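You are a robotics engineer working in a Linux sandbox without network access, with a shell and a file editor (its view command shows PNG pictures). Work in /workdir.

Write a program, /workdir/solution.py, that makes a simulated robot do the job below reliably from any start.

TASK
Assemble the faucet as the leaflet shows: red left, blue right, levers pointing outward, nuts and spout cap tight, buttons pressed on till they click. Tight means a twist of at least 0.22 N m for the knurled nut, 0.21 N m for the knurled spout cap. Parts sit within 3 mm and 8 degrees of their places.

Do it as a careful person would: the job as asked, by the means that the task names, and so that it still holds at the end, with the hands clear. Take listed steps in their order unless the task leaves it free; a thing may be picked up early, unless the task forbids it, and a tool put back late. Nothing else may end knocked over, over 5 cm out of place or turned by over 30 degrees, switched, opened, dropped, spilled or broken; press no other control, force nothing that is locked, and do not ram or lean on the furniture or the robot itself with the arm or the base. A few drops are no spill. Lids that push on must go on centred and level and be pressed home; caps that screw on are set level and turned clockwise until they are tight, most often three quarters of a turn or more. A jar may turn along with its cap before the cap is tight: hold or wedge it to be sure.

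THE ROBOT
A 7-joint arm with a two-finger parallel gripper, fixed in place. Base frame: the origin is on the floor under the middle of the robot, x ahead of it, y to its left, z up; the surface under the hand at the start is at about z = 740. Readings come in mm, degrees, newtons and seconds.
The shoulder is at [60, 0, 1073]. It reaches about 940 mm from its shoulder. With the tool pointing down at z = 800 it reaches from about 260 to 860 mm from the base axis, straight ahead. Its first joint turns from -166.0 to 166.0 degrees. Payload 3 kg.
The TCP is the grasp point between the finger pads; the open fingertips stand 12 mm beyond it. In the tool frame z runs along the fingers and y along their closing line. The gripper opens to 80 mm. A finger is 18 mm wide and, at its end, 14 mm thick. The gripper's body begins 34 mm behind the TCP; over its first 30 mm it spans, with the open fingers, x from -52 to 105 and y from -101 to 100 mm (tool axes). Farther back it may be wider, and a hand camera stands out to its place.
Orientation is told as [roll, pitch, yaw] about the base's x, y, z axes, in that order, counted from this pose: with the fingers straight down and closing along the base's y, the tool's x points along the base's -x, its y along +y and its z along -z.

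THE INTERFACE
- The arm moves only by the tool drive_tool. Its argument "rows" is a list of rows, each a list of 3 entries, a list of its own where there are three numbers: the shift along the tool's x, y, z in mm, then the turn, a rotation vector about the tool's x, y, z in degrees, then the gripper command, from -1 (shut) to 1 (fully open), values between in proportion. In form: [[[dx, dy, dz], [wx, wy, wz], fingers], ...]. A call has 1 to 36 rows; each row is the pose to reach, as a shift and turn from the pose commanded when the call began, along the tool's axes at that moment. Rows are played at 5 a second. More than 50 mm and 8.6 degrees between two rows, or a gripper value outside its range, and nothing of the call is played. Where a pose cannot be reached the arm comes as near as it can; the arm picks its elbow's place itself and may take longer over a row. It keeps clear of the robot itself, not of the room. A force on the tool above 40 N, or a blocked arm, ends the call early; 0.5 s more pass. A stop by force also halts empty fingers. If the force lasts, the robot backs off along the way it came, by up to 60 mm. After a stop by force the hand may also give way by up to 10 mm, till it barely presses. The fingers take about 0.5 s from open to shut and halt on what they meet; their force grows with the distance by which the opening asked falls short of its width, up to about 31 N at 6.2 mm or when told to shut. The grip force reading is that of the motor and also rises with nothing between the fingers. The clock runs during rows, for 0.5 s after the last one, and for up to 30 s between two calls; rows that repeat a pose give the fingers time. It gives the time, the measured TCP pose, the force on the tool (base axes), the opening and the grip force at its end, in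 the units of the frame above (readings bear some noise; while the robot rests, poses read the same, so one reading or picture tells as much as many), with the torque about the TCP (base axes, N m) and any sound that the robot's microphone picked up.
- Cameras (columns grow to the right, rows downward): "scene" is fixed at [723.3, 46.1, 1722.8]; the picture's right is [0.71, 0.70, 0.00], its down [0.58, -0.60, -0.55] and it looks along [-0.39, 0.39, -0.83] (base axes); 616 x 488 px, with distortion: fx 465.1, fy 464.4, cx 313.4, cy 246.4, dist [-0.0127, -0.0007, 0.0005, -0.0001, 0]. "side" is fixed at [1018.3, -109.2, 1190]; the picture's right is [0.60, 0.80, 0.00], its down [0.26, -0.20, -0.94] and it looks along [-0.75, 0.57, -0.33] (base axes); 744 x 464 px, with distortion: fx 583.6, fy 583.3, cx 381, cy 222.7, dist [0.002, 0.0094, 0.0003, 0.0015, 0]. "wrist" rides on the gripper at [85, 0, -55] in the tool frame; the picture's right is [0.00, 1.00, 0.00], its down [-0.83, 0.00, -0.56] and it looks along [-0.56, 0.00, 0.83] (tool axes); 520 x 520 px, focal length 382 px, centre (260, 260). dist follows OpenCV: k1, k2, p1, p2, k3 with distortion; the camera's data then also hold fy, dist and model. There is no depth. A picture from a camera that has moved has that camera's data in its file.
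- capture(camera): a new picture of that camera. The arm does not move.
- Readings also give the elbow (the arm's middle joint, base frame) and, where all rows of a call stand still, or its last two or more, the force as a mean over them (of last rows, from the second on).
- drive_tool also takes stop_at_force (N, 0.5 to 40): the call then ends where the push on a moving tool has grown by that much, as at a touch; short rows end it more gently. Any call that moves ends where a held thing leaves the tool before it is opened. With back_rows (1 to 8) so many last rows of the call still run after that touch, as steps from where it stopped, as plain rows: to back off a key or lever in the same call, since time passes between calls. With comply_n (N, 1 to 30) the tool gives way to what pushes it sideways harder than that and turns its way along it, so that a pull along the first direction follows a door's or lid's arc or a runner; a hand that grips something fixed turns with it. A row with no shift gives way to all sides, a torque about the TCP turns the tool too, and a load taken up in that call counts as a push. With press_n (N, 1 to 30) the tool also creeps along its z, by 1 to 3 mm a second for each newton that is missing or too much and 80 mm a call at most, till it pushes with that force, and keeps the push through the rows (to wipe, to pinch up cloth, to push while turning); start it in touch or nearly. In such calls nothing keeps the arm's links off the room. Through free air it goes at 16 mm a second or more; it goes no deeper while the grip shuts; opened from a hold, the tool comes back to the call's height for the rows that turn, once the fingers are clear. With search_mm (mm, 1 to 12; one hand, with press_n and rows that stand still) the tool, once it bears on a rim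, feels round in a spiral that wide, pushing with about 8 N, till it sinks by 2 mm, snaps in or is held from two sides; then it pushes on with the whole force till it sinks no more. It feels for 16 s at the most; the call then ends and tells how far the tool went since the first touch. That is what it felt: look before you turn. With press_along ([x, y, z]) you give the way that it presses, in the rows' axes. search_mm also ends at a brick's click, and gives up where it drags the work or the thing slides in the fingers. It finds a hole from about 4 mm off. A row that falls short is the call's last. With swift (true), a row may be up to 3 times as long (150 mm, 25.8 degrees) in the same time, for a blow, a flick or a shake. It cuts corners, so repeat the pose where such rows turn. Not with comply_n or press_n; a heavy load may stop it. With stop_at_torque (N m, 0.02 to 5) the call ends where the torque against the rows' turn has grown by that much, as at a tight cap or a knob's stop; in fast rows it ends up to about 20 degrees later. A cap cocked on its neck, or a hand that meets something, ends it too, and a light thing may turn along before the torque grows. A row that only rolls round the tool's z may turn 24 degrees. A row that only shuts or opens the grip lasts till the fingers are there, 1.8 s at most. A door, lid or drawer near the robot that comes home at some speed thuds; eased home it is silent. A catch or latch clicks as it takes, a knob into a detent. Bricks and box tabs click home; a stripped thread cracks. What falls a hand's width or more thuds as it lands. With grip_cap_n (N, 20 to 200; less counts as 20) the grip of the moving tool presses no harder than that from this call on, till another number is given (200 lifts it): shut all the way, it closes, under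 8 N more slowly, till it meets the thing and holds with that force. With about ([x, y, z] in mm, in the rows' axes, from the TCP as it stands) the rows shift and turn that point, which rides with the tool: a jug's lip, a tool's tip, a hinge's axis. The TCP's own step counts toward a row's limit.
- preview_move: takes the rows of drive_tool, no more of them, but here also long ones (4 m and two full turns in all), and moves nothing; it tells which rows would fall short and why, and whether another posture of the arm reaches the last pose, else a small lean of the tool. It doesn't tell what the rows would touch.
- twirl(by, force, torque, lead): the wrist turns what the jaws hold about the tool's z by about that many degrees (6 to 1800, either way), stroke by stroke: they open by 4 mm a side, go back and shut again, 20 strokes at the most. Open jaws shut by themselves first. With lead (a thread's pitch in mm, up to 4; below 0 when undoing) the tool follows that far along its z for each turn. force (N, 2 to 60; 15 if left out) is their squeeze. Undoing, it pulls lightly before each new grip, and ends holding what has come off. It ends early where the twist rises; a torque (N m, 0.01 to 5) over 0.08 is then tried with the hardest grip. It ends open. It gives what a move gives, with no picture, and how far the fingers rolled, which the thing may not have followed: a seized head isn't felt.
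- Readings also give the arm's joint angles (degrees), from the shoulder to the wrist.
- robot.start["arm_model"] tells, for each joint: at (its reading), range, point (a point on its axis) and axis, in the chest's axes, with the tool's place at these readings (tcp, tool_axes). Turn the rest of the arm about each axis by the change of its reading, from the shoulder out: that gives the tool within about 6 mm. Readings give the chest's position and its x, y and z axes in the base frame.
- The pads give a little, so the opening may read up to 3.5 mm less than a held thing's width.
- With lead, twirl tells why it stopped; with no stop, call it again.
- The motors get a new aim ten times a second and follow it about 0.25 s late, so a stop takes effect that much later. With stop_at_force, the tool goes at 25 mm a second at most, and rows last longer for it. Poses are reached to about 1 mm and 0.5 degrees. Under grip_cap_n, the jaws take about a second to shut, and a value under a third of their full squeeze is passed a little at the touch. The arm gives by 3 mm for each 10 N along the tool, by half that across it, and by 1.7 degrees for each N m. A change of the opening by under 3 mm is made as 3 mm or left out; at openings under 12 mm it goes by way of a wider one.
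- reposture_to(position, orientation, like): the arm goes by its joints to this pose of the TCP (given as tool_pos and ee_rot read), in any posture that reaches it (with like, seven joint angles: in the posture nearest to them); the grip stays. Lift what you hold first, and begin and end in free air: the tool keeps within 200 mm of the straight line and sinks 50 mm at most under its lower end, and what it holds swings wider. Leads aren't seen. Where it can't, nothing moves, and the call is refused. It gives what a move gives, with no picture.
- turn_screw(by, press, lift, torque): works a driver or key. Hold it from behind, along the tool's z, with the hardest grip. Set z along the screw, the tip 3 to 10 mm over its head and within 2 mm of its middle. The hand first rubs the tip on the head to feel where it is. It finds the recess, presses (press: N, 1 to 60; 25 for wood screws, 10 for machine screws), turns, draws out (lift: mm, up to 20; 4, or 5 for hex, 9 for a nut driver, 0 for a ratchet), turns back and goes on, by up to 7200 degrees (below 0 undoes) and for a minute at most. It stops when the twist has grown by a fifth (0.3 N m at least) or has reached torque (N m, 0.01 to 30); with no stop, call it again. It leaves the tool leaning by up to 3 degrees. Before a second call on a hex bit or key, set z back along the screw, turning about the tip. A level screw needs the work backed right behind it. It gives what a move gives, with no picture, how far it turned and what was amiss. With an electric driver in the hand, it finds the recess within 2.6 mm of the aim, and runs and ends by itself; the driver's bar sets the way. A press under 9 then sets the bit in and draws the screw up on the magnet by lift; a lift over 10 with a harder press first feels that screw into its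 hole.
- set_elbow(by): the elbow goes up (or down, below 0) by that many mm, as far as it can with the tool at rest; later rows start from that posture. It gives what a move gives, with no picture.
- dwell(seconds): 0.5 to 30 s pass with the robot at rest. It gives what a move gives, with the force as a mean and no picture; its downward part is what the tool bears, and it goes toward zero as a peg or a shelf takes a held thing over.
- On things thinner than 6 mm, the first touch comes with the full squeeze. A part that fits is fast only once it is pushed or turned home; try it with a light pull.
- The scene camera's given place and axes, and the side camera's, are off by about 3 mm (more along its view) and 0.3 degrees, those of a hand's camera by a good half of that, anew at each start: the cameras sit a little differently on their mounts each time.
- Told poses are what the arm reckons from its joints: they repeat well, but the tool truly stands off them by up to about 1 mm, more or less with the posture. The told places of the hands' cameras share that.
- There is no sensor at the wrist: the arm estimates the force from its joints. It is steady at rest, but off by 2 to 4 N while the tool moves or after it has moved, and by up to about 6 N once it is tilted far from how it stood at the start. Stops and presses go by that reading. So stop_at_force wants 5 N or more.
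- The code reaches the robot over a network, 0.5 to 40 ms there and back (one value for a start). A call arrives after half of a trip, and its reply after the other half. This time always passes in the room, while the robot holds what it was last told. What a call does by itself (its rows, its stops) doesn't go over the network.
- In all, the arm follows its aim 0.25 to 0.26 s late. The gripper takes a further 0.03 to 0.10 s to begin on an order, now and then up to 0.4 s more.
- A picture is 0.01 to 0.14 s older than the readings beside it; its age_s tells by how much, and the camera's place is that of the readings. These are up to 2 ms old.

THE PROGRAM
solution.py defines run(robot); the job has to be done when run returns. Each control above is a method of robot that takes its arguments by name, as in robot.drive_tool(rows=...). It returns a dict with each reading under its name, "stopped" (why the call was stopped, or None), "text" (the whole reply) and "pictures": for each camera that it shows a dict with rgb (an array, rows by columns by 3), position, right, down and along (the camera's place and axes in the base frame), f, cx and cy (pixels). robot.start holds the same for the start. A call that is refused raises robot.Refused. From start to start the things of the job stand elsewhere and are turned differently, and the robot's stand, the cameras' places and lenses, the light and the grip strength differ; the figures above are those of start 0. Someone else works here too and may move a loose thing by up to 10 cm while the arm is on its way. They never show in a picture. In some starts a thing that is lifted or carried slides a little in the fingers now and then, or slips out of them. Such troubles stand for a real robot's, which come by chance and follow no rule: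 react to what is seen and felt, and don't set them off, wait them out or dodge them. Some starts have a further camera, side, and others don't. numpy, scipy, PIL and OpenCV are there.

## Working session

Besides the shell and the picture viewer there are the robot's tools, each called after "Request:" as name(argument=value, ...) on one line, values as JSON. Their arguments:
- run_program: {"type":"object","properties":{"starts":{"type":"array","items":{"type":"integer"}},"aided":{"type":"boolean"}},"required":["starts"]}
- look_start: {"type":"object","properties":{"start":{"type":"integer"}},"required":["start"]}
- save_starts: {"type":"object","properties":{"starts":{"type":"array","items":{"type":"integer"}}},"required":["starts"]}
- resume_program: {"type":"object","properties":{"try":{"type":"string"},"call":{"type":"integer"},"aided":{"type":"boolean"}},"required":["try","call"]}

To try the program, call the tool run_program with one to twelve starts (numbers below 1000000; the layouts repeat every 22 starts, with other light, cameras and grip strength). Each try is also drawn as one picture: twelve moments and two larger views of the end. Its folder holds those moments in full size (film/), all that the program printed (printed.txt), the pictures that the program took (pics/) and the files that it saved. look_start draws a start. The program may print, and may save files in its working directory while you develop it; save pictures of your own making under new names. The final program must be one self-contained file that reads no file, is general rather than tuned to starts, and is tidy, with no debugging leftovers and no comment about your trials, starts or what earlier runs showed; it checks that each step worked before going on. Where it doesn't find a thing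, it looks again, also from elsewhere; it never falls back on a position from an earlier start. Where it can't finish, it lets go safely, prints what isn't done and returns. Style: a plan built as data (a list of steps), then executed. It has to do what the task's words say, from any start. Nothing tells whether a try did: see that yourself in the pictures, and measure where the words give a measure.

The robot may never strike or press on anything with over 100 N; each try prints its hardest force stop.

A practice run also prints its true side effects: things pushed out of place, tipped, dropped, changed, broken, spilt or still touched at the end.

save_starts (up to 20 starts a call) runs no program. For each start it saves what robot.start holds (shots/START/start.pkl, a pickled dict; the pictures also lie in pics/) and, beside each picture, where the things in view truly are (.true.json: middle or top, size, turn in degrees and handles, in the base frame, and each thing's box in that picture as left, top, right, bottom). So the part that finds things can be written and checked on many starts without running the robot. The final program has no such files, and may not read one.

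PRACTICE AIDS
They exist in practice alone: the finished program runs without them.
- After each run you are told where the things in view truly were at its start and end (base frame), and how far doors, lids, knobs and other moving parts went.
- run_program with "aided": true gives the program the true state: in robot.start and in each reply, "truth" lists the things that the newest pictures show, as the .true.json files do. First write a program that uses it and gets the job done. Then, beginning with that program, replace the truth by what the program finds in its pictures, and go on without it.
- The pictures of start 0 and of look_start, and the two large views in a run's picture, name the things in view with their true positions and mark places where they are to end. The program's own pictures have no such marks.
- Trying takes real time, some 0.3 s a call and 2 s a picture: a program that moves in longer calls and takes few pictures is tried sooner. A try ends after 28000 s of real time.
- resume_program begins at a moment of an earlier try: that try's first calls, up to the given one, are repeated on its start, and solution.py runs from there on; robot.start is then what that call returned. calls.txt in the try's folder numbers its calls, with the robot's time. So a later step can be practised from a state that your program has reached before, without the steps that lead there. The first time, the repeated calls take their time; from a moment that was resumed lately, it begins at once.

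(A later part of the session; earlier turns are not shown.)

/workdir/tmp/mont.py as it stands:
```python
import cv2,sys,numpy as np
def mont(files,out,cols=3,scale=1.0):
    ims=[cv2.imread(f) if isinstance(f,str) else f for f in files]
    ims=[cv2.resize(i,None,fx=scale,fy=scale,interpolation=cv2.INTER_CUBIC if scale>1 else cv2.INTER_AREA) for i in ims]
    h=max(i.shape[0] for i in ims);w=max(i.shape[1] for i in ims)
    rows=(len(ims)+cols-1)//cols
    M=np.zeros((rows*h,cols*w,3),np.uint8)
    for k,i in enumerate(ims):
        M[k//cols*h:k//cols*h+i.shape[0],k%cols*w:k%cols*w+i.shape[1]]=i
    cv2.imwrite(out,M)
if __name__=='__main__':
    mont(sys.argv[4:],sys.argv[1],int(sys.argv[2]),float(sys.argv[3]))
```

```bash
cd /workdir; cat > tmp/lay2.py <<'E'
import json,pickle,glob,numpy as np,cv2,sys
sys.path.insert(0,'tmp')
from mont import mont
def proj(c,P):
    d=P-np.array(c['position'])
    x=d@np.array(c['right']);y=d@np.array(c['down']);z=d@np.array(c['along'])
    u=x/z;v=y/z
    if 'dist' in c:
        k1,k2,p1,p2,k3=c['dist'];r2=u*u+v*v;s=1+k1*r2+k2*r2*r2+k3*r2**3
        u,v=u*s+2*p1*u*v+p2*(r2+2*u*u),v*s+p1*(r2+2*v*v)+2*p2*u*v
    return np.stack([c['cx']+c['f']*u,c['cy']+c.get('fy',c['f'])*v],-1)
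ims=[]
for s in range(22):
    st=pickle.load(open(f'shots/{s}/start.pkl','rb'))
    T={}
    for c in ['scene','wrist','side']:
        t=json.load(open(f'shots/{s}/pics/000_{c}.true.json'))['things']
        for o in t: T[(o['name'],tuple(o['centre']))]=o
    r=[np.hypot(*o['centre'][:2]) for o in T.values()]
    print(s,'r %.0f %.0f'%(min(r),max(r)),[(o['name'],o['tilt'],o['foot_top_z'][0]) for o in T.values() if (o['tilt']>0 or o['foot_top_z'][0]!=740)])
    X,Y=np.meshgrid(np.arange(-600,1200,3.),np.arange(1100,-1100,-3.))
    uv=proj(st['pictures']['scene'],np.stack([X,Y,X*0+740],-1)).astype(np.float32)
    im=cv2.remap(st['pictures']['scene']['rgb'][...,::-1].copy(),uv[...,0],uv[...,1],cv2.INTER_LINEAR)
    for o in T.values():
        cv2.circle(im,(int((o['centre'][0]+600)/3),int((1100-o['centre'][1])/3)),3,(0,255,0),-1)
    for R in(260,860): cv2.circle(im,(200,367),R//3,(255,255,0),1)
    cv2.putText(im,str(s),(10,40),0,1.2,(0,0,255),2)
    ims.append(im)
mont(ims[:12],'tmp/a.png',4,0.75)
mont(ims[12:],'tmp/b.png',4,0.75)
E
python3 tmp/lay2.py
```

```text
0 r 346 824 [('spout', 19, 709.0), ('lift rod', 2, 746.0)]
1 r 466 855 [('spout', 19, 709.0), ('lift rod', 2, 746.0)]
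2 r 458 778 [('spout', 19, 709.0), ('lift rod', 2, 746.0)]
3 r 478 842 [('blue cartridge', 0, 746.0), ('spout', 19, 709.0), ('lift rod', 2, 746.0)]
4 r 448 847 [('spout', 19, 709.0), ('lift rod', 2, 746.0)]
5 r 415 899 [('spout', 2, 742.0), ('lift rod', 2, 746.0)]
6 r 390 742 [('spout', 19, 709.0), ('lift rod', 2, 746.0)]
7 r 365 750 [('spout', 15, 715.0), ('lift rod', 2, 746.0)]
8 r 413 843 [('spout', 19, 709.0), ('lift rod', 2, 746.0)]
9 r 349 720 [('spout', 19, 709.0), ('lift rod', 2, 746.0)]
10 r 327 745 [('spout', 19, 709.0), ('lift rod', 2, 746.0)]
11 r 389 819 [('spout', 2, 742.0), ('lift rod', 2, 746.0)]
12 r 498 877 [('blue cartridge', 90, 735.0), ('spout', 2, 742.0), ('lift rod', 2, 746.0)]
13 r 384 800 [('spout', 19, 709.0), ('lift rod', 2, 746.0)]
14 r 505 820 [('spout', 14, 716.0), ('lift rod', 2, 746.0)]
15 r 389 749 [('spout', 15, 714.0), ('lift rod', 2, 746.0)]
16 r 467 858 [('spout', 15, 715.0), ('lift rod', 2, 746.0)]
17 r 357 873 [('spout', 2, 742.0), ('lift rod', 2, 746.0)]
18 r 385 745 [('spout', 19, 709.0), ('lift rod', 2, 746.0)]
19 r 463 858 [('spout', 2, 742.0), ('lift rod', 2, 746.0)]
20 r 450 787 [('spout', 2, 742.0), ('lift rod', 2, 746.0)]
21 r 389 813 [('spout', 2, 742.0), ('lift rod', 2, 746.0)]
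```

View /workdir/tmp/a.png

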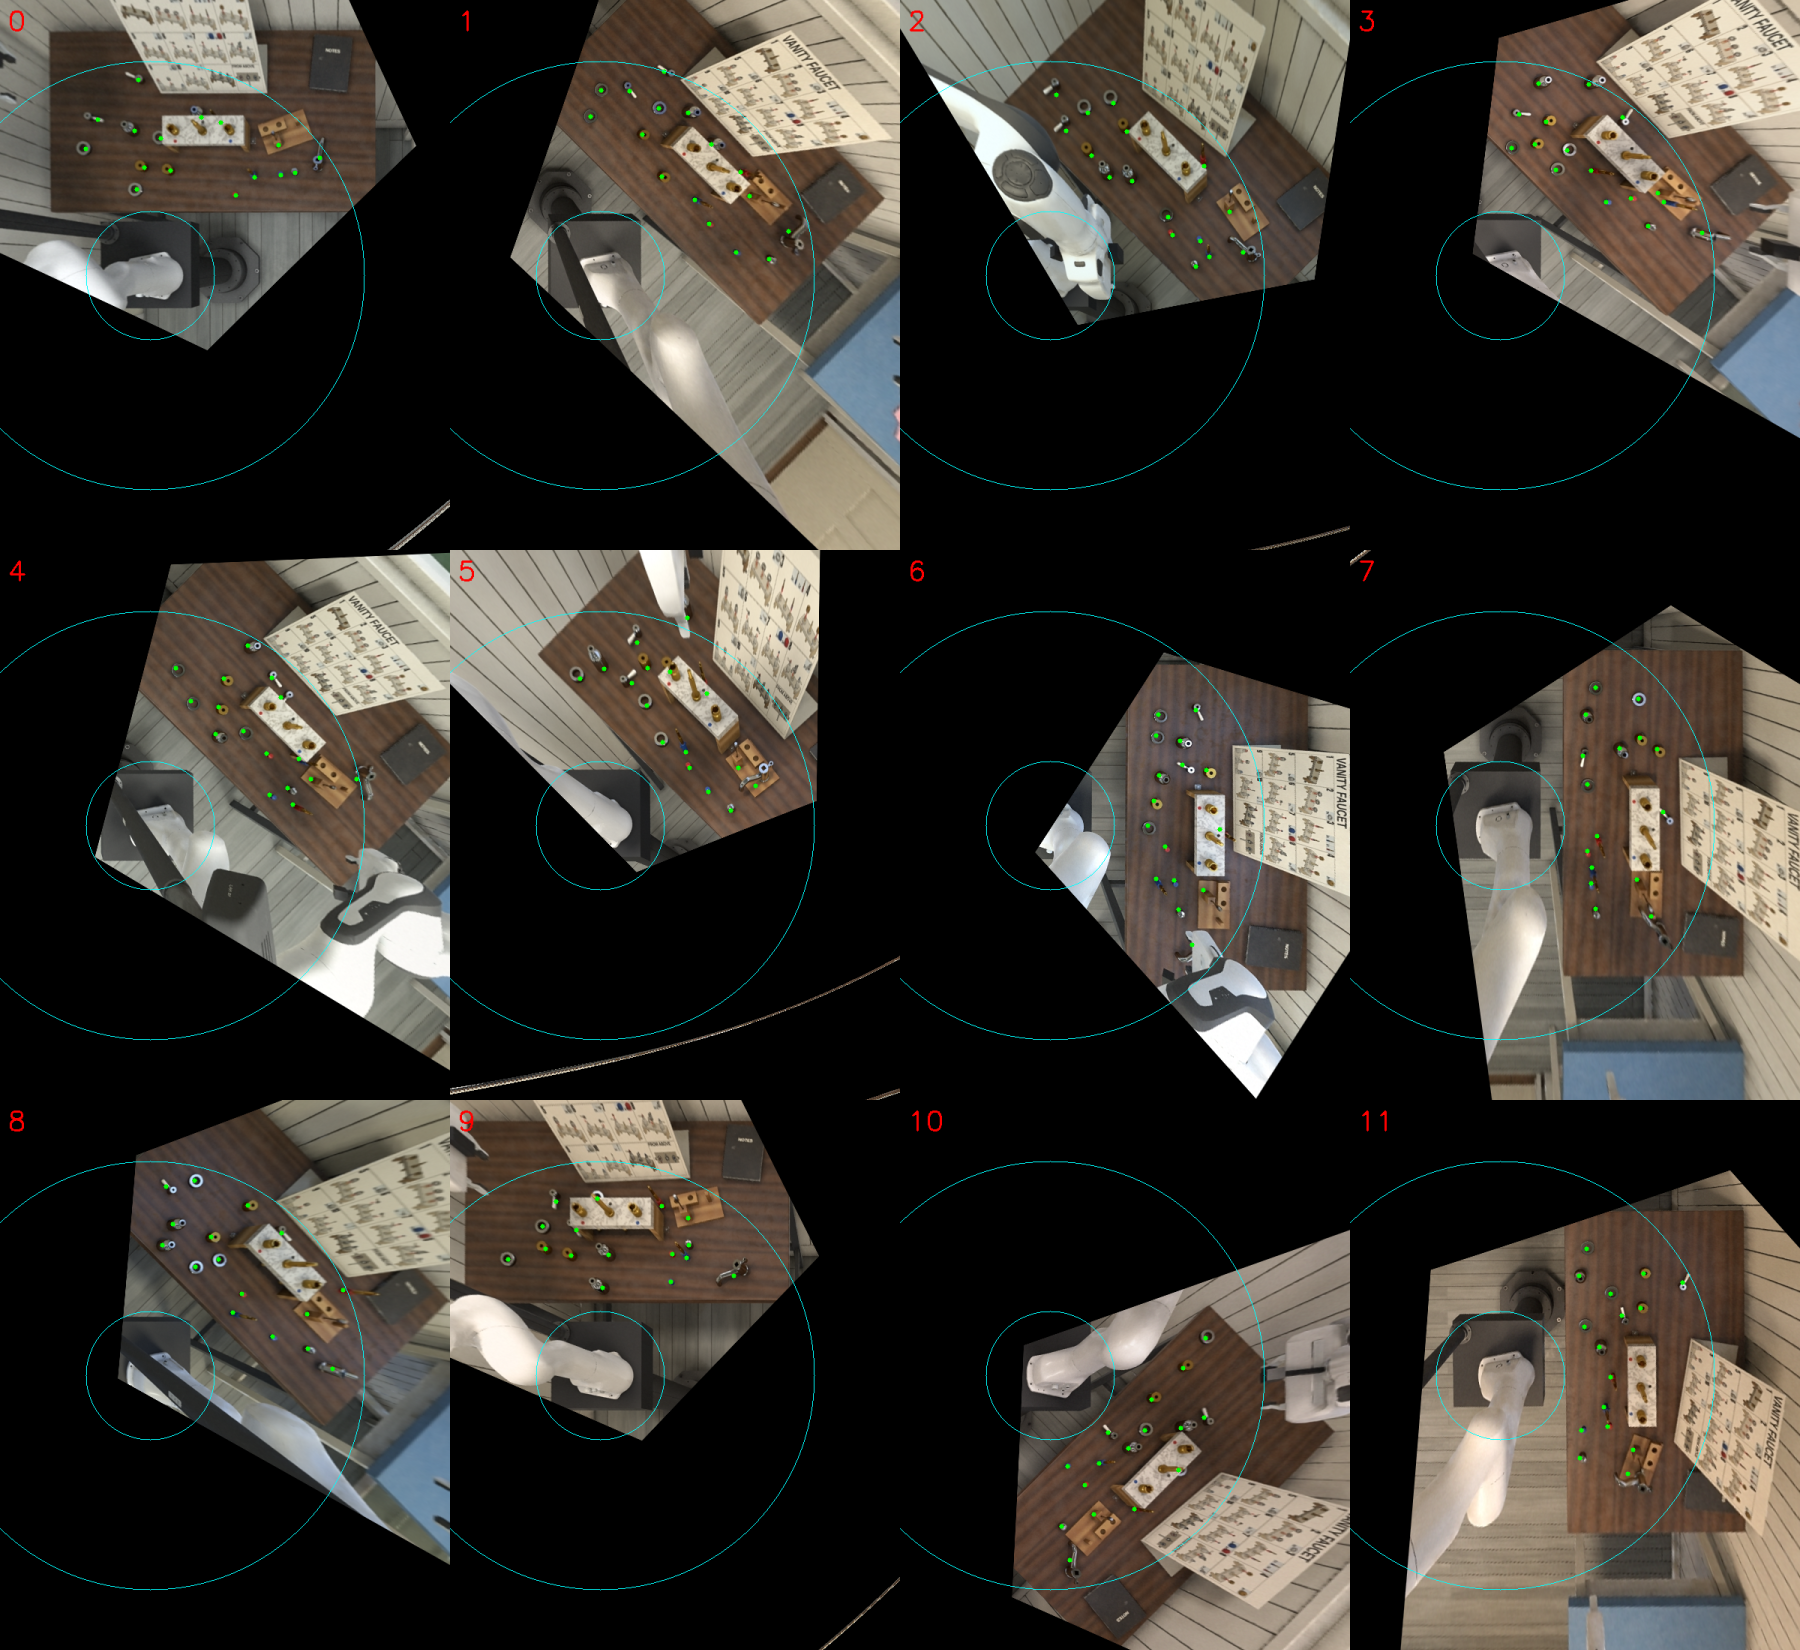

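View /workdir/tmp/b.png

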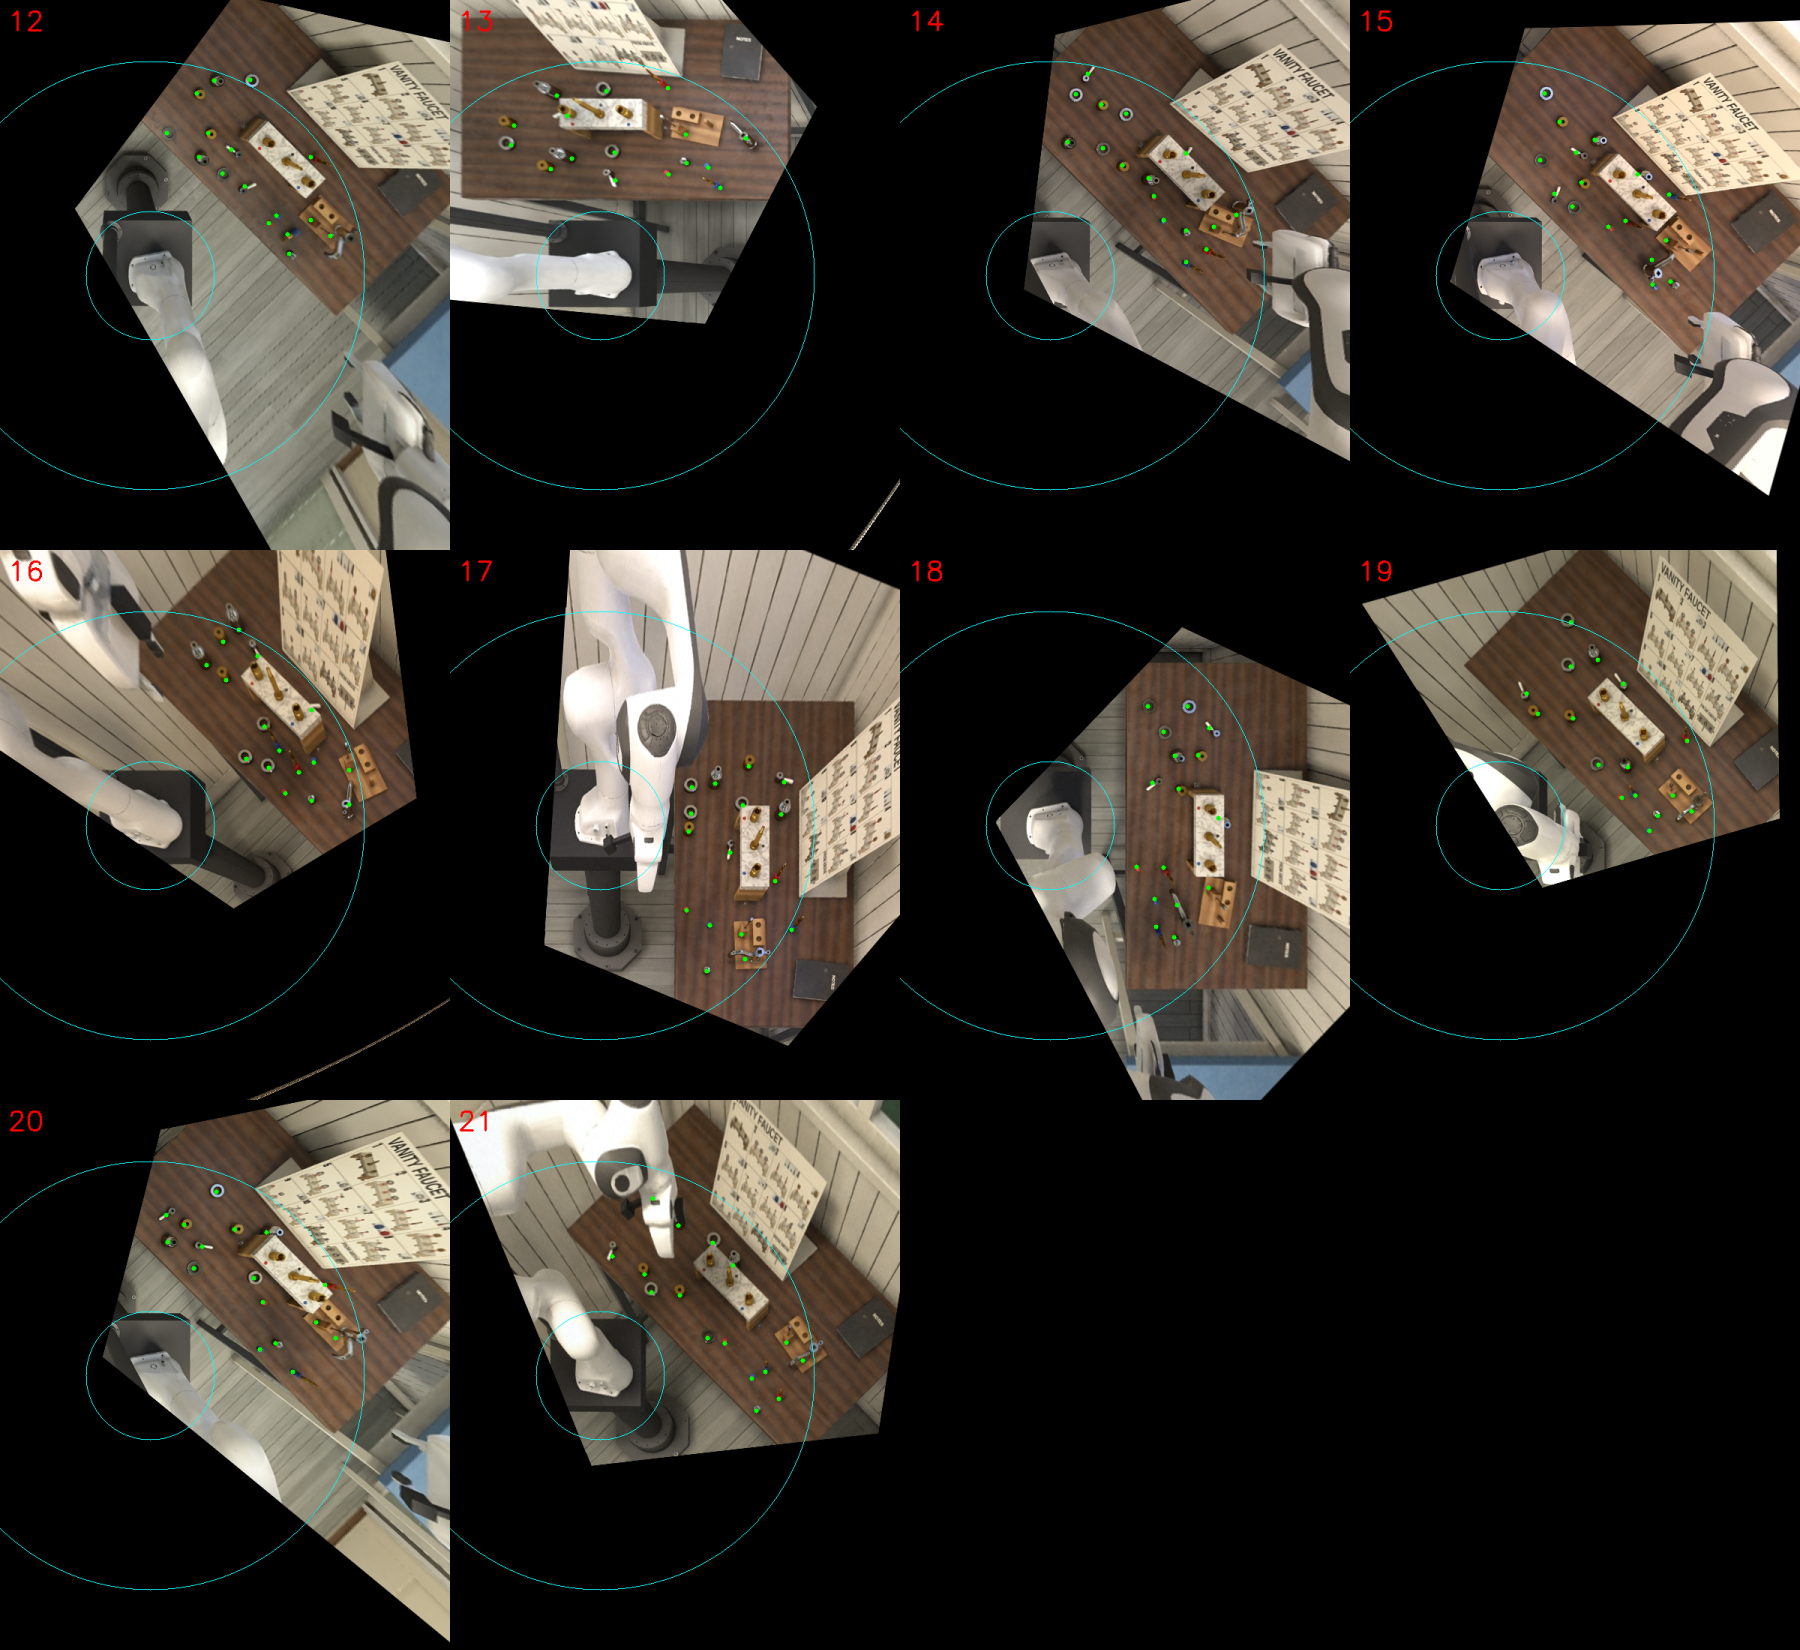

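Request:
look_start(start=12)

```text
clock: 0.0
tool_pos: [397.3, 102.6, 1120.9]
ee_rot: [0.0, 0.0, 0.1]
force: [0.0, 0.0, 0.0]
torque: [0.0, 0.0, 0.0]
opening: 80.0
grip_force: 0.1
joint angles: [15.1, -37.2, 1.6, 146.2, 1.0, 71.0, 15.9]
elbow: [-62.0, -30.1, 1373.9]
chest position: [0.1, 0.1, 1073.1]
chest axes: [[1.0, 0.0, 0.0], [0.0, 1.0, 0.0], [0.0, 0.0, 1.0]]
pictures: runs/003_start12/pics/000_scene.png, runs/003_start12/pics/000_wrist.png, runs/003_start12/pics/000_side.png
```

View /workdir/runs/003_start12/pics/000_wrist.png

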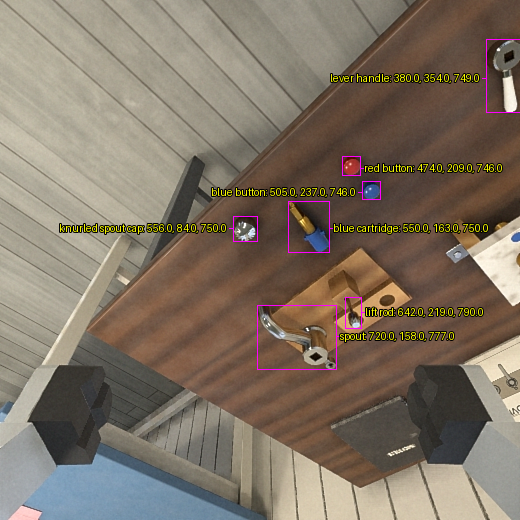

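View /workdir/runs/003_start12/pics/000_side.png

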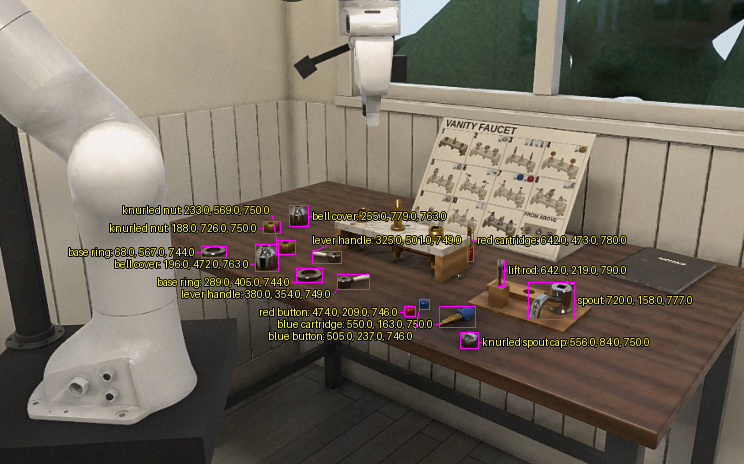

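```bash
cd /workdir; mkdir -p dev; cat > dev/lib0.py <<'E'
import numpy as np, cv2, pickle, time
from scipy.spatial.transform import Rotation as Rot
R0=np.diag([-1.,1.,-1.])
def ori(yaw,pitch=0,roll=0): return Rot.from_euler('xyz',[roll,pitch,yaw],degrees=True).as_matrix()@R0
def rpy(R): return Rot.from_matrix(R@R0.T).as_euler('xyz',degrees=True)
class Arm:
    def __init__(s,robot):
        s.r=robot; s.last=robot.start; s.g=1.0; s.n=0
    @property
    def p(s): return np.array(s.last['tool_pos'],float)
    @property
    def R(s):
        a=s.last['ee_rot']; return ori(a[2],a[1],a[0])
    def take(s,res,show=False):
        s.last=res
        if show or res['stopped']: print(res['text'].replace('\n',' | '))
        return res
    def go(s,p=None,R=None,g=None,step=40,turn=8,show=False,hold=1,**kw):
        p=s.p if p is None else np.array(p,float); R=s.R if R is None else R
        if g is not None: s.g=g
        while True:
            d=s.R.T@(p-s.p); w=Rot.from_matrix(s.R.T@R).as_rotvec(degrees=True)
            n=max(1,int(np.ceil(np.linalg.norm(d)/step)),int(np.ceil(np.linalg.norm(w)/turn)))
            m=min(n,34)
            rows=[[(d*k/n).tolist(),(w*k/n).tolist(),s.g] for k in range(1,m+1)]
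            rows+=[rows[-1]]*hold
            res=s.take(s.r.drive_tool(rows=rows,**kw),show)
            if m==n or res['stopped']: return res
    def snap(s,name,cam='wrist'):
        res=s.r.capture(camera=cam)
        pic=dict(res['pictures'][cam]); pic['tool_pos']=s.p; pic['R']=s.R; pic['truth']=res.get('truth'); pic['opening']=s.last['opening']
        pickle.dump(pic,open(f'{name}.pkl','wb'))
        cv2.imwrite(f'{name}.png',pic['rgb'][...,::-1])
        return pic
    def view(s,target,dist,yaw,elev):
        """camera looks at target from dist, heading yaw, looking down by elev"""
        R=ori(yaw,(elev-55.8))
        along=R@np.array([-0.5624,0,0.8268])
        cam=np.array(target)-dist*along
        return cam-R@np.array([85,0,-55.]),R
E
cat dev/lib0.py > solution.py; cat >> solution.py <<'E'
def run(robot):
    a=Arm(robot)
    t=time.time()
    r=a.go([200,480,1100],ori(90),show=True)
    print(list(r.keys()),list(r['pictures'].keys()),time.time()-t)
    a.snap('over')
    for i,x in enumerate([130,230,330]):
        for j,(y,z) in enumerate([(780,810),(840,900)]):
            p,R=a.view([x,y,z],260,90,45)
            print(p)
            a.go(p,R,show=True); a.snap(f'leaf{i}{j}')
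    a.go([200,480,1050],ori(90))
    for i,x in enumerate([110,212,314]):
        a.go([x,540,930],ori(90),show=True); a.snap(f'deck{i}')
    print(time.time()-t)
E
python3 - <<'E'
import sys;sys.path.insert(0,'/workdir/dev')
from lib0 import *
R=ori(90,45-55.8);print(R@np.array([-0.5624,0,0.8268]))
st=pickle.load(open('/workdir/shots/0/start.pkl','rb'))
def ray(c,u,v):
    d=np.array(c['along'])+(u-c['cx'])/c['f']*np.array(c['right'])+(v-c['cy'])/c['f']*np.array(c['down']);return np.array(c['position']),d/np.linalg.norm(d)
def tri(rs):
    A=sum(np.eye(3)-np.outer(d,d) for o,d in rs);b=sum((np.eye(3)-np.outer(d,d))@o for o,d in rs);return np.linalg.solve(A,b)
P=st['pictures']
print('leaf TL',tri([ray(P['scene'],351,54),ray(P['side'],468,100)]))
print('leaf TR',tri([ray(P['scene'],503,133),ray(P['side'],637,127)]))
print('leaf BR',tri([ray(P['scene'],431,238),ray(P['side'],569,284)]))
print('blue dot',tri([ray(P['wrist'],271,365),ray(P['side'],430.5,256)]))
print('top of shank',tri([ray(P['wrist'],304,348),ray(P['side'],408,198)]))
E
```

```text
[ 1.28080879e-16  7.07365221e-01 -7.06771848e-01]
leaf TL [  58.03094417  860.376905   1013.28311495]
leaf TR [ 476.47589874  873.19958536 1011.9754854 ]
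leaf BR [464.12763629 733.74909917 741.37135392]
blue dot [347.04664353 498.70906327 814.84955891]
top of shank [238.69036255 536.38469614 882.08174638]
```

```bash
cd /workdir; cat dev/lib0.py > solution.py; cat >> solution.py <<'E'
def run(robot):
    a=Arm(robot)
    t=time.time()
    r=a.go([240,480,1100],ori(90),show=True)
    print(list(r.keys()),list(r['pictures'].keys()),time.time()-t)
    a.snap('over')
    for i,x in enumerate([160,370]):
        for j,(y,z) in enumerate([(770,820),(820,920)]):
            p,R=a.view([x,y,z],240,90,45)
            print(p)
            a.go(p,R,show=True); a.snap(f'leaf{i}{j}')
    a.go([240,540,1050],ori(90))
    for i,x in enumerate([140,240,340]):
        a.go([x,540,900],ori(90),show=True); a.snap(f'deck{i}')
    a.go([240,540,1000],ori(90))
    for nm,(x,y,z) in dict(spout=(678,468,765),cap=(579,408,750),rod=(514,519,790),cart=(419,392,780),btn=(342,320,746),nut=(82,418,750),bell=(-61,577,763),ring=(-53,342,744),lever=(-209,621,749)).items():
        yaw=np.degrees(np.arctan2(y,x))
        a.go([x,y,950],ori(yaw))
        a.go([x,y,z+(70 if nm!='btn' else 50)],ori(yaw),show=True); a.snap(nm)
        a.go([x,y,950],ori(yaw))
    print(time.time()-t)
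E
```

```text
(no output)
```

Request:
run_program(starts=[0], aided=true)

```text
start 0: the program ran to its end; ended at 63 s after 54 calls; force stops 0; side effects: none; picture: runs/004_start0/film.png
truly, at the start (base frame, mm): base ring middle [44.0, 546.0, 744.0], turned -155.0 degrees; base ring middle [-256.0, 505.0, 744.0], turned -137.0 degrees; base ring middle [-53.0, 342.0, 744.0], turned 155.0 degrees; red cartridge middle [282.0, 609.0, 780.0], turned 83.0 degrees; bell cover middle [205.0, 631.0, 763.0], turned 21.0 degrees; lever handle middle [-48.0, 782.0, 749.0], turned 156.0 degrees; blue cartridge middle [419.0, 392.0, 780.0], turned 164.0 degrees; bell cover middle [-61.0, 577.0, 763.0], turned -72.0 degrees; lever handle middle [-209.0, 621.0, 749.0], turned -16.0 degrees; spout middle [678.0, 468.0, 765.0], turned 168.0 degrees; lift rod middle [514.0, 519.0, 790.0], turned 19.0 degrees; knurled nut middle [82.0, 418.0, 750.0], turned -52.0 degrees; red button middle [342.0, 320.0, 746.0], turned -151.0 degrees; knurled nut middle [-23.0, 431.0, 750.0], turned -47.0 degrees; blue button middle [523.0, 401.0, 746.0], turned 30.0 degrees; knurled spout cap middle [579.0, 408.0, 750.0], turned 14.0 degrees
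truly, at the end (base frame, mm): base ring middle [44.0, 546.0, 744.0], turned -155.0 degrees; base ring middle [-256.0, 505.0, 744.0], turned -137.0 degrees; base ring middle [-53.0, 342.0, 744.0], turned 155.0 degrees; red cartridge middle [282.0, 609.0, 780.0], turned 83.0 degrees; bell cover middle [205.0, 631.0, 763.0], turned 21.0 degrees; lever handle middle [-48.0, 782.0, 749.0], turned 156.0 degrees; blue cartridge middle [419.0, 392.0, 780.0], turned 164.0 degrees; bell cover middle [-61.0, 577.0, 763.0], turned -72.0 degrees; lever handle middle [-209.0, 621.0, 749.0], turned -16.0 degrees; spout middle [678.0, 468.0, 765.0], turned 168.0 degrees; lift rod middle [514.0, 519.0, 790.0], turned 19.0 degrees; knurled nut middle [82.0, 418.0, 750.0], turned -52.0 degrees; red button middle [342.0, 320.0, 746.0], turned -151.0 degrees; knurled nut middle [-23.0, 431.0, 750.0], turned -47.0 degrees; blue button middle [523.0, 401.0, 746.0], turned 30.0 degrees; knurled spout cap middle [579.0, 408.0, 750.0], turned 14.0 degrees
5] | ee_rot: [0.1, -0.2, 43.3] | force: [0.7, 0.7, -0.1] | torque: [-0.11, 0.01, 0.0] | opening: 80.0 | grip_force: 0.0 | joint angles: [32.7, 19.0, 14.1, 131.2, -8.9, 30.5, 10.5] | elbow: [199.1, 113.9, 1346.0] | joints allow a turn about the tool's z of: [150.0, -250.0] | chest position: [0.0, 0.0, 1073.0] | chest axes: [[1.0, 0.0, 0.0], [0.0, 1.0, 0.0], [0.0, 0.0, 1.0]]
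clock: 39.8 | tool_pos: [342.0, 319.9, 796.0] | ee_rot: [0.0, -0.1, 43.1] | force: [-0.3, 0.8, -1.1] | torque: [-0.06, -0.1, -0.03] | opening: 80.0 | grip_force: 0.1 | joint angles: [32.8, 16.2, 12.9, 150.0, -14.1, 14.6, 15.7] | elbow: [189.0, 105.0, 1354.1] | joints allow a turn about the tool's z of: [160.0, -260.0] | chest position: [0.0, 0.0, 1073.0] | chest axes: [[1.0, 0.0, 0.0], [0.0, 1.0, 0.0], [0.0, 0.0, 1.0]]
clock: 45.0 | tool_pos: [81.6, 418.6, 820.0] | ee_rot: [0.1, -0.2, 78.6] | force: [0.9, -0.8, 0.7] | torque: [0.11, -0.03, 0.04] | opening: 80.0 | grip_force: 0.0 | joint angles: [52.5, 12.4, 30.4, 151.8, -20.0, 18.2, 22.8] | elbow: [110.2, 133.9, 1366.2] | joints allow a turn about the tool's z of: [110.0, -260.0] | chest position: [0.0, 0.0, 1073.0] | chest axes: [[1.0, 0.0, 0.0], [0.0, 1.0, 0.0], [0.0, 0.0, 1.0]]
clock: 49.8 | tool_pos: [-61.2, 577.5, 833.4] | ee_rot: [0.3, 0.0, 96.0] | force: [1.7, 0.0, 0.3] | torque: [0.06, 0.13, -0.13] | opening: 80.0 | grip_force: 0.1 | joint angles: [66.7, 34.0, 35.3, 117.1, -30.9, 38.3, 26.2] | elbow: [107.9, 232.0, 1297.1] | joints allow a turn about the tool's z of: [130.0, -250.0] | chest position: [0.0, 0.0, 1073.0] | chest axes: [[1.0, 0.0, 0.0], [0.0, 1.0, 0.0], [0.0, 0.0, 1.0]]
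clock: 55.4 | tool_pos: [-53.4, 342.7, 814.7] | ee_rot: [-0.1, 0.0, 99.0] | force: [-0.1, -0.1, 0.0] | torque: [0.09, -0.01, 0.09] | opening: 80.0 | grip_force: 0.1 | joint angles: [90.1, 5.6, 16.3, 162.5, -7.9, 12.2, 15.0] | elbow: [37.0, 110.0, 1380.0] | joints allow a turn about the tool's z of: [110.0, -270.0] | chest position: [0.0, 0.1, 1073.0] | chest axes: [[1.0, 0.0, 0.0], [0.0, 1.0, 0.0], [0.0, 0.0, 1.0]]
clock: 61.1 | tool_pos: [-210.1, 621.2, 819.5] | ee_rot: [-0.1, -0.3, 108.6] | force: [0.3, 0.8, -0.4] | torque: [-0.04, -0.04, -0.05] | opening: 80.0 | grip_force: 0.0 | joint angles: [100.3, 42.4, 14.9, 96.4, -15.0, 42.8, 13.9] | elbow: [-9.1, 264.0, 1252.0] | joints allow a turn about the tool's z of: [130.0, -240.0] | chest position: [0.0, 0.0, 1073.0] | chest axes: [[1.0, 0.0, 0.0], [0.0, 1.0, 0.0], [0.0, 0.0, 1.0]]
32.85017728805542
```

```bash
cd /workdir; ls runs runs/*
```

```text
runs:
003_start12
004_start0

runs/003_start12:
pics

runs/004_start0:
bell.pkl
bell.png
btn.pkl
btn.png
calls.txt
cap.pkl
cap.png
cart.pkl
cart.png
deck0.pkl
deck0.png
deck1.pkl
deck1.png
deck2.pkl
deck2.png
film
film.png
leaf00.pkl
leaf00.png
leaf01.pkl
leaf01.png
leaf10.pkl
leaf10.png
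leaf11.pkl
leaf11.png
lever.pkl
lever.png
nut.pkl
nut.png
over.pkl
over.png
pics
printed.txt
ring.pkl
ring.png
rod.pkl
rod.png
solution.py
spout.pkl
spout.png
```

```bash
cd /workdir; R=runs/004_start0; head -c 2500 $R/printed.txt; ls $R/pics | head -30; head $R/calls.txt; python3 tmp/mont.py tmp/a.png 2 1.8 $R/leaf01.png $R/leaf11.png $R/leaf00.png $R/leaf10.png;  python3 tmp/mont.py tmp/b.png 2 1.8 $R/over.png $R/deck0.png $R/deck1.png $R/deck2.png
```

```text
clock: 3.2 | tool_pos: [240.2, 479.9, 1099.7] | ee_rot: [0.1, 0.2, 90.2] | force: [-0.8, 0.5, -0.9] | torque: [-0.16, -0.18, -0.13] | opening: 80.0 | grip_force: 0.1 | joint angles: [43.0, -7.9, 25.4, 122.4, 3.7, 65.0, -23.6] | elbow: [58.1, 46.9, 1396.0] | joints allow a turn about the tool's z of: [140.0, -180.0] | chest position: [0.0, 0.0, 1073.0] | chest axes: [[1.0, 0.0, 0.0], [0.0, 1.0, 0.0], [0.0, 0.0, 1.0]]
['stopped', 'text', 'clock', 'tool_pos', 'ee_rot', 'force', 'torque', 'opening', 'grip_force', 'joint angles', 'elbow', "joints allow a turn about the tool's z of", 'chest position', 'chest axes', 'truth', 'pictures'] [] 0.9940040111541748
[160.         694.03273564 951.52685637]
clock: 5.3 | tool_pos: [159.7, 694.8, 951.9] | ee_rot: [-0.2, -10.8, 89.8] | force: [-0.7, 0.5, -2.2] | torque: [-0.13, -0.05, 0.01] | opening: 80.0 | grip_force: 0.0 | joint angles: [58.2, 31.5, 26.7, 99.0, -17.7, 42.7, 2.4] | elbow: [148.9, 213.1, 1304.0] | joints allow a turn about the tool's z of: [150.0, -230.0] | chest position: [0.0, 0.1, 1073.0] | chest axes: [[1.0, 0.0001, 0.0], [-0.0001, 1.0, 0.0], [0.0, 0.0, 1.0]]
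[ 160.          744.03273564 1051.52685637]
clock: 6.8 | tool_pos: [160.4, 743.0, 1051.8] | ee_rot: [0.2, -11.1, 90.2] | force: [0.6, -0.2, -0.4] | torque: [0.1, -0.06, -0.01] | opening: 80.0 | grip_force: 0.0 | joint angles: [61.3, 34.6, 27.8, 78.9, -16.2, 59.4, 0.1] | elbow: [141.0, 228.9, 1292.0] | joints allow a turn about the tool's z of: [130.0, -220.0] | chest position: [0.1, -0.1, 1073.0] | chest axes: [[1.0, 0.0001, -0.0001], [-0.0001, 1.0, 0.0001], [0.0001, -0.0001, 1.0]]
[370.         694.03273564 951.52685637]
clock: 8.7 | tool_pos: [370.7, 693.5, 952.2] | ee_rot: [0.1, -10.8, 89.7] | force: [-0.5, -0.7, -1.2] | torque: [0.05, -0.16, -0.17] | opening: 80.0 | grip_force: 0.1 | joint angles: [46.7, 42.3, 24.5, 80.4, -14.7, 50.9, -17.4] | elbow: [219.2, 218.8, 1255.9] | joints allow a turn about the tool's z of: [150.0, -210.0] | chest position: [0.1, 0.0, 1073.0] | chest axes: [[1.0, -0.0001, 0.0], [0.0001, 1.0, 0.0], [0.0, 0.0, 1.0]]
[ 370.          744.03273564 1051.52685637]
clock: 10.1 | tool_pos: [369.3, 744.9, 1051.9] | ee_rot: [-0.1, -10.8, 90.3] | force: [0.5, -0.1, -1.7] | torque: [-0.03, -0.01, -0.11] | opening: 80.0 | grip_force: 0.1 | joint angles: [54.6, 50.7, 23.9, 50.1, -15.2, 71.8, -18.1] | elbow: [202.0, 258.2, 1214.9] | joints allow a turn about the tool's z of: [140.0, -200.0] | chest position: [0.0, 0.0, 1073.0] | ches000_scene.json
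000_scene.png
000_side.json
000_side.png
000_wrist.json
000_wrist.png
002_wrist.json
002_wrist.png
005_wrist.json
005_wrist.png
007_wrist.json
007_wrist.png
009_wrist.json
009_wrist.png
011_wrist.json
011_wrist.png
015_wrist.json
015_wrist.png
017_wrist.json
017_wrist.png
019_wrist.json
019_wrist.png
024_wrist.json
024_wrist.png
029_wrist.json
029_wrist.png
034_wrist.json
034_wrist.png
039_wrist.json
039_wrist.png
1 3.2 s drive_tool
2 3.2 s capture
3 5.3 s drive_tool
4 5.3 s capture
5 6.8 s drive_tool
6 6.8 s capture
7 8.7 s drive_tool
8 8.8 s capture
9 10.1 s drive_tool
10 10.1 s capture
```

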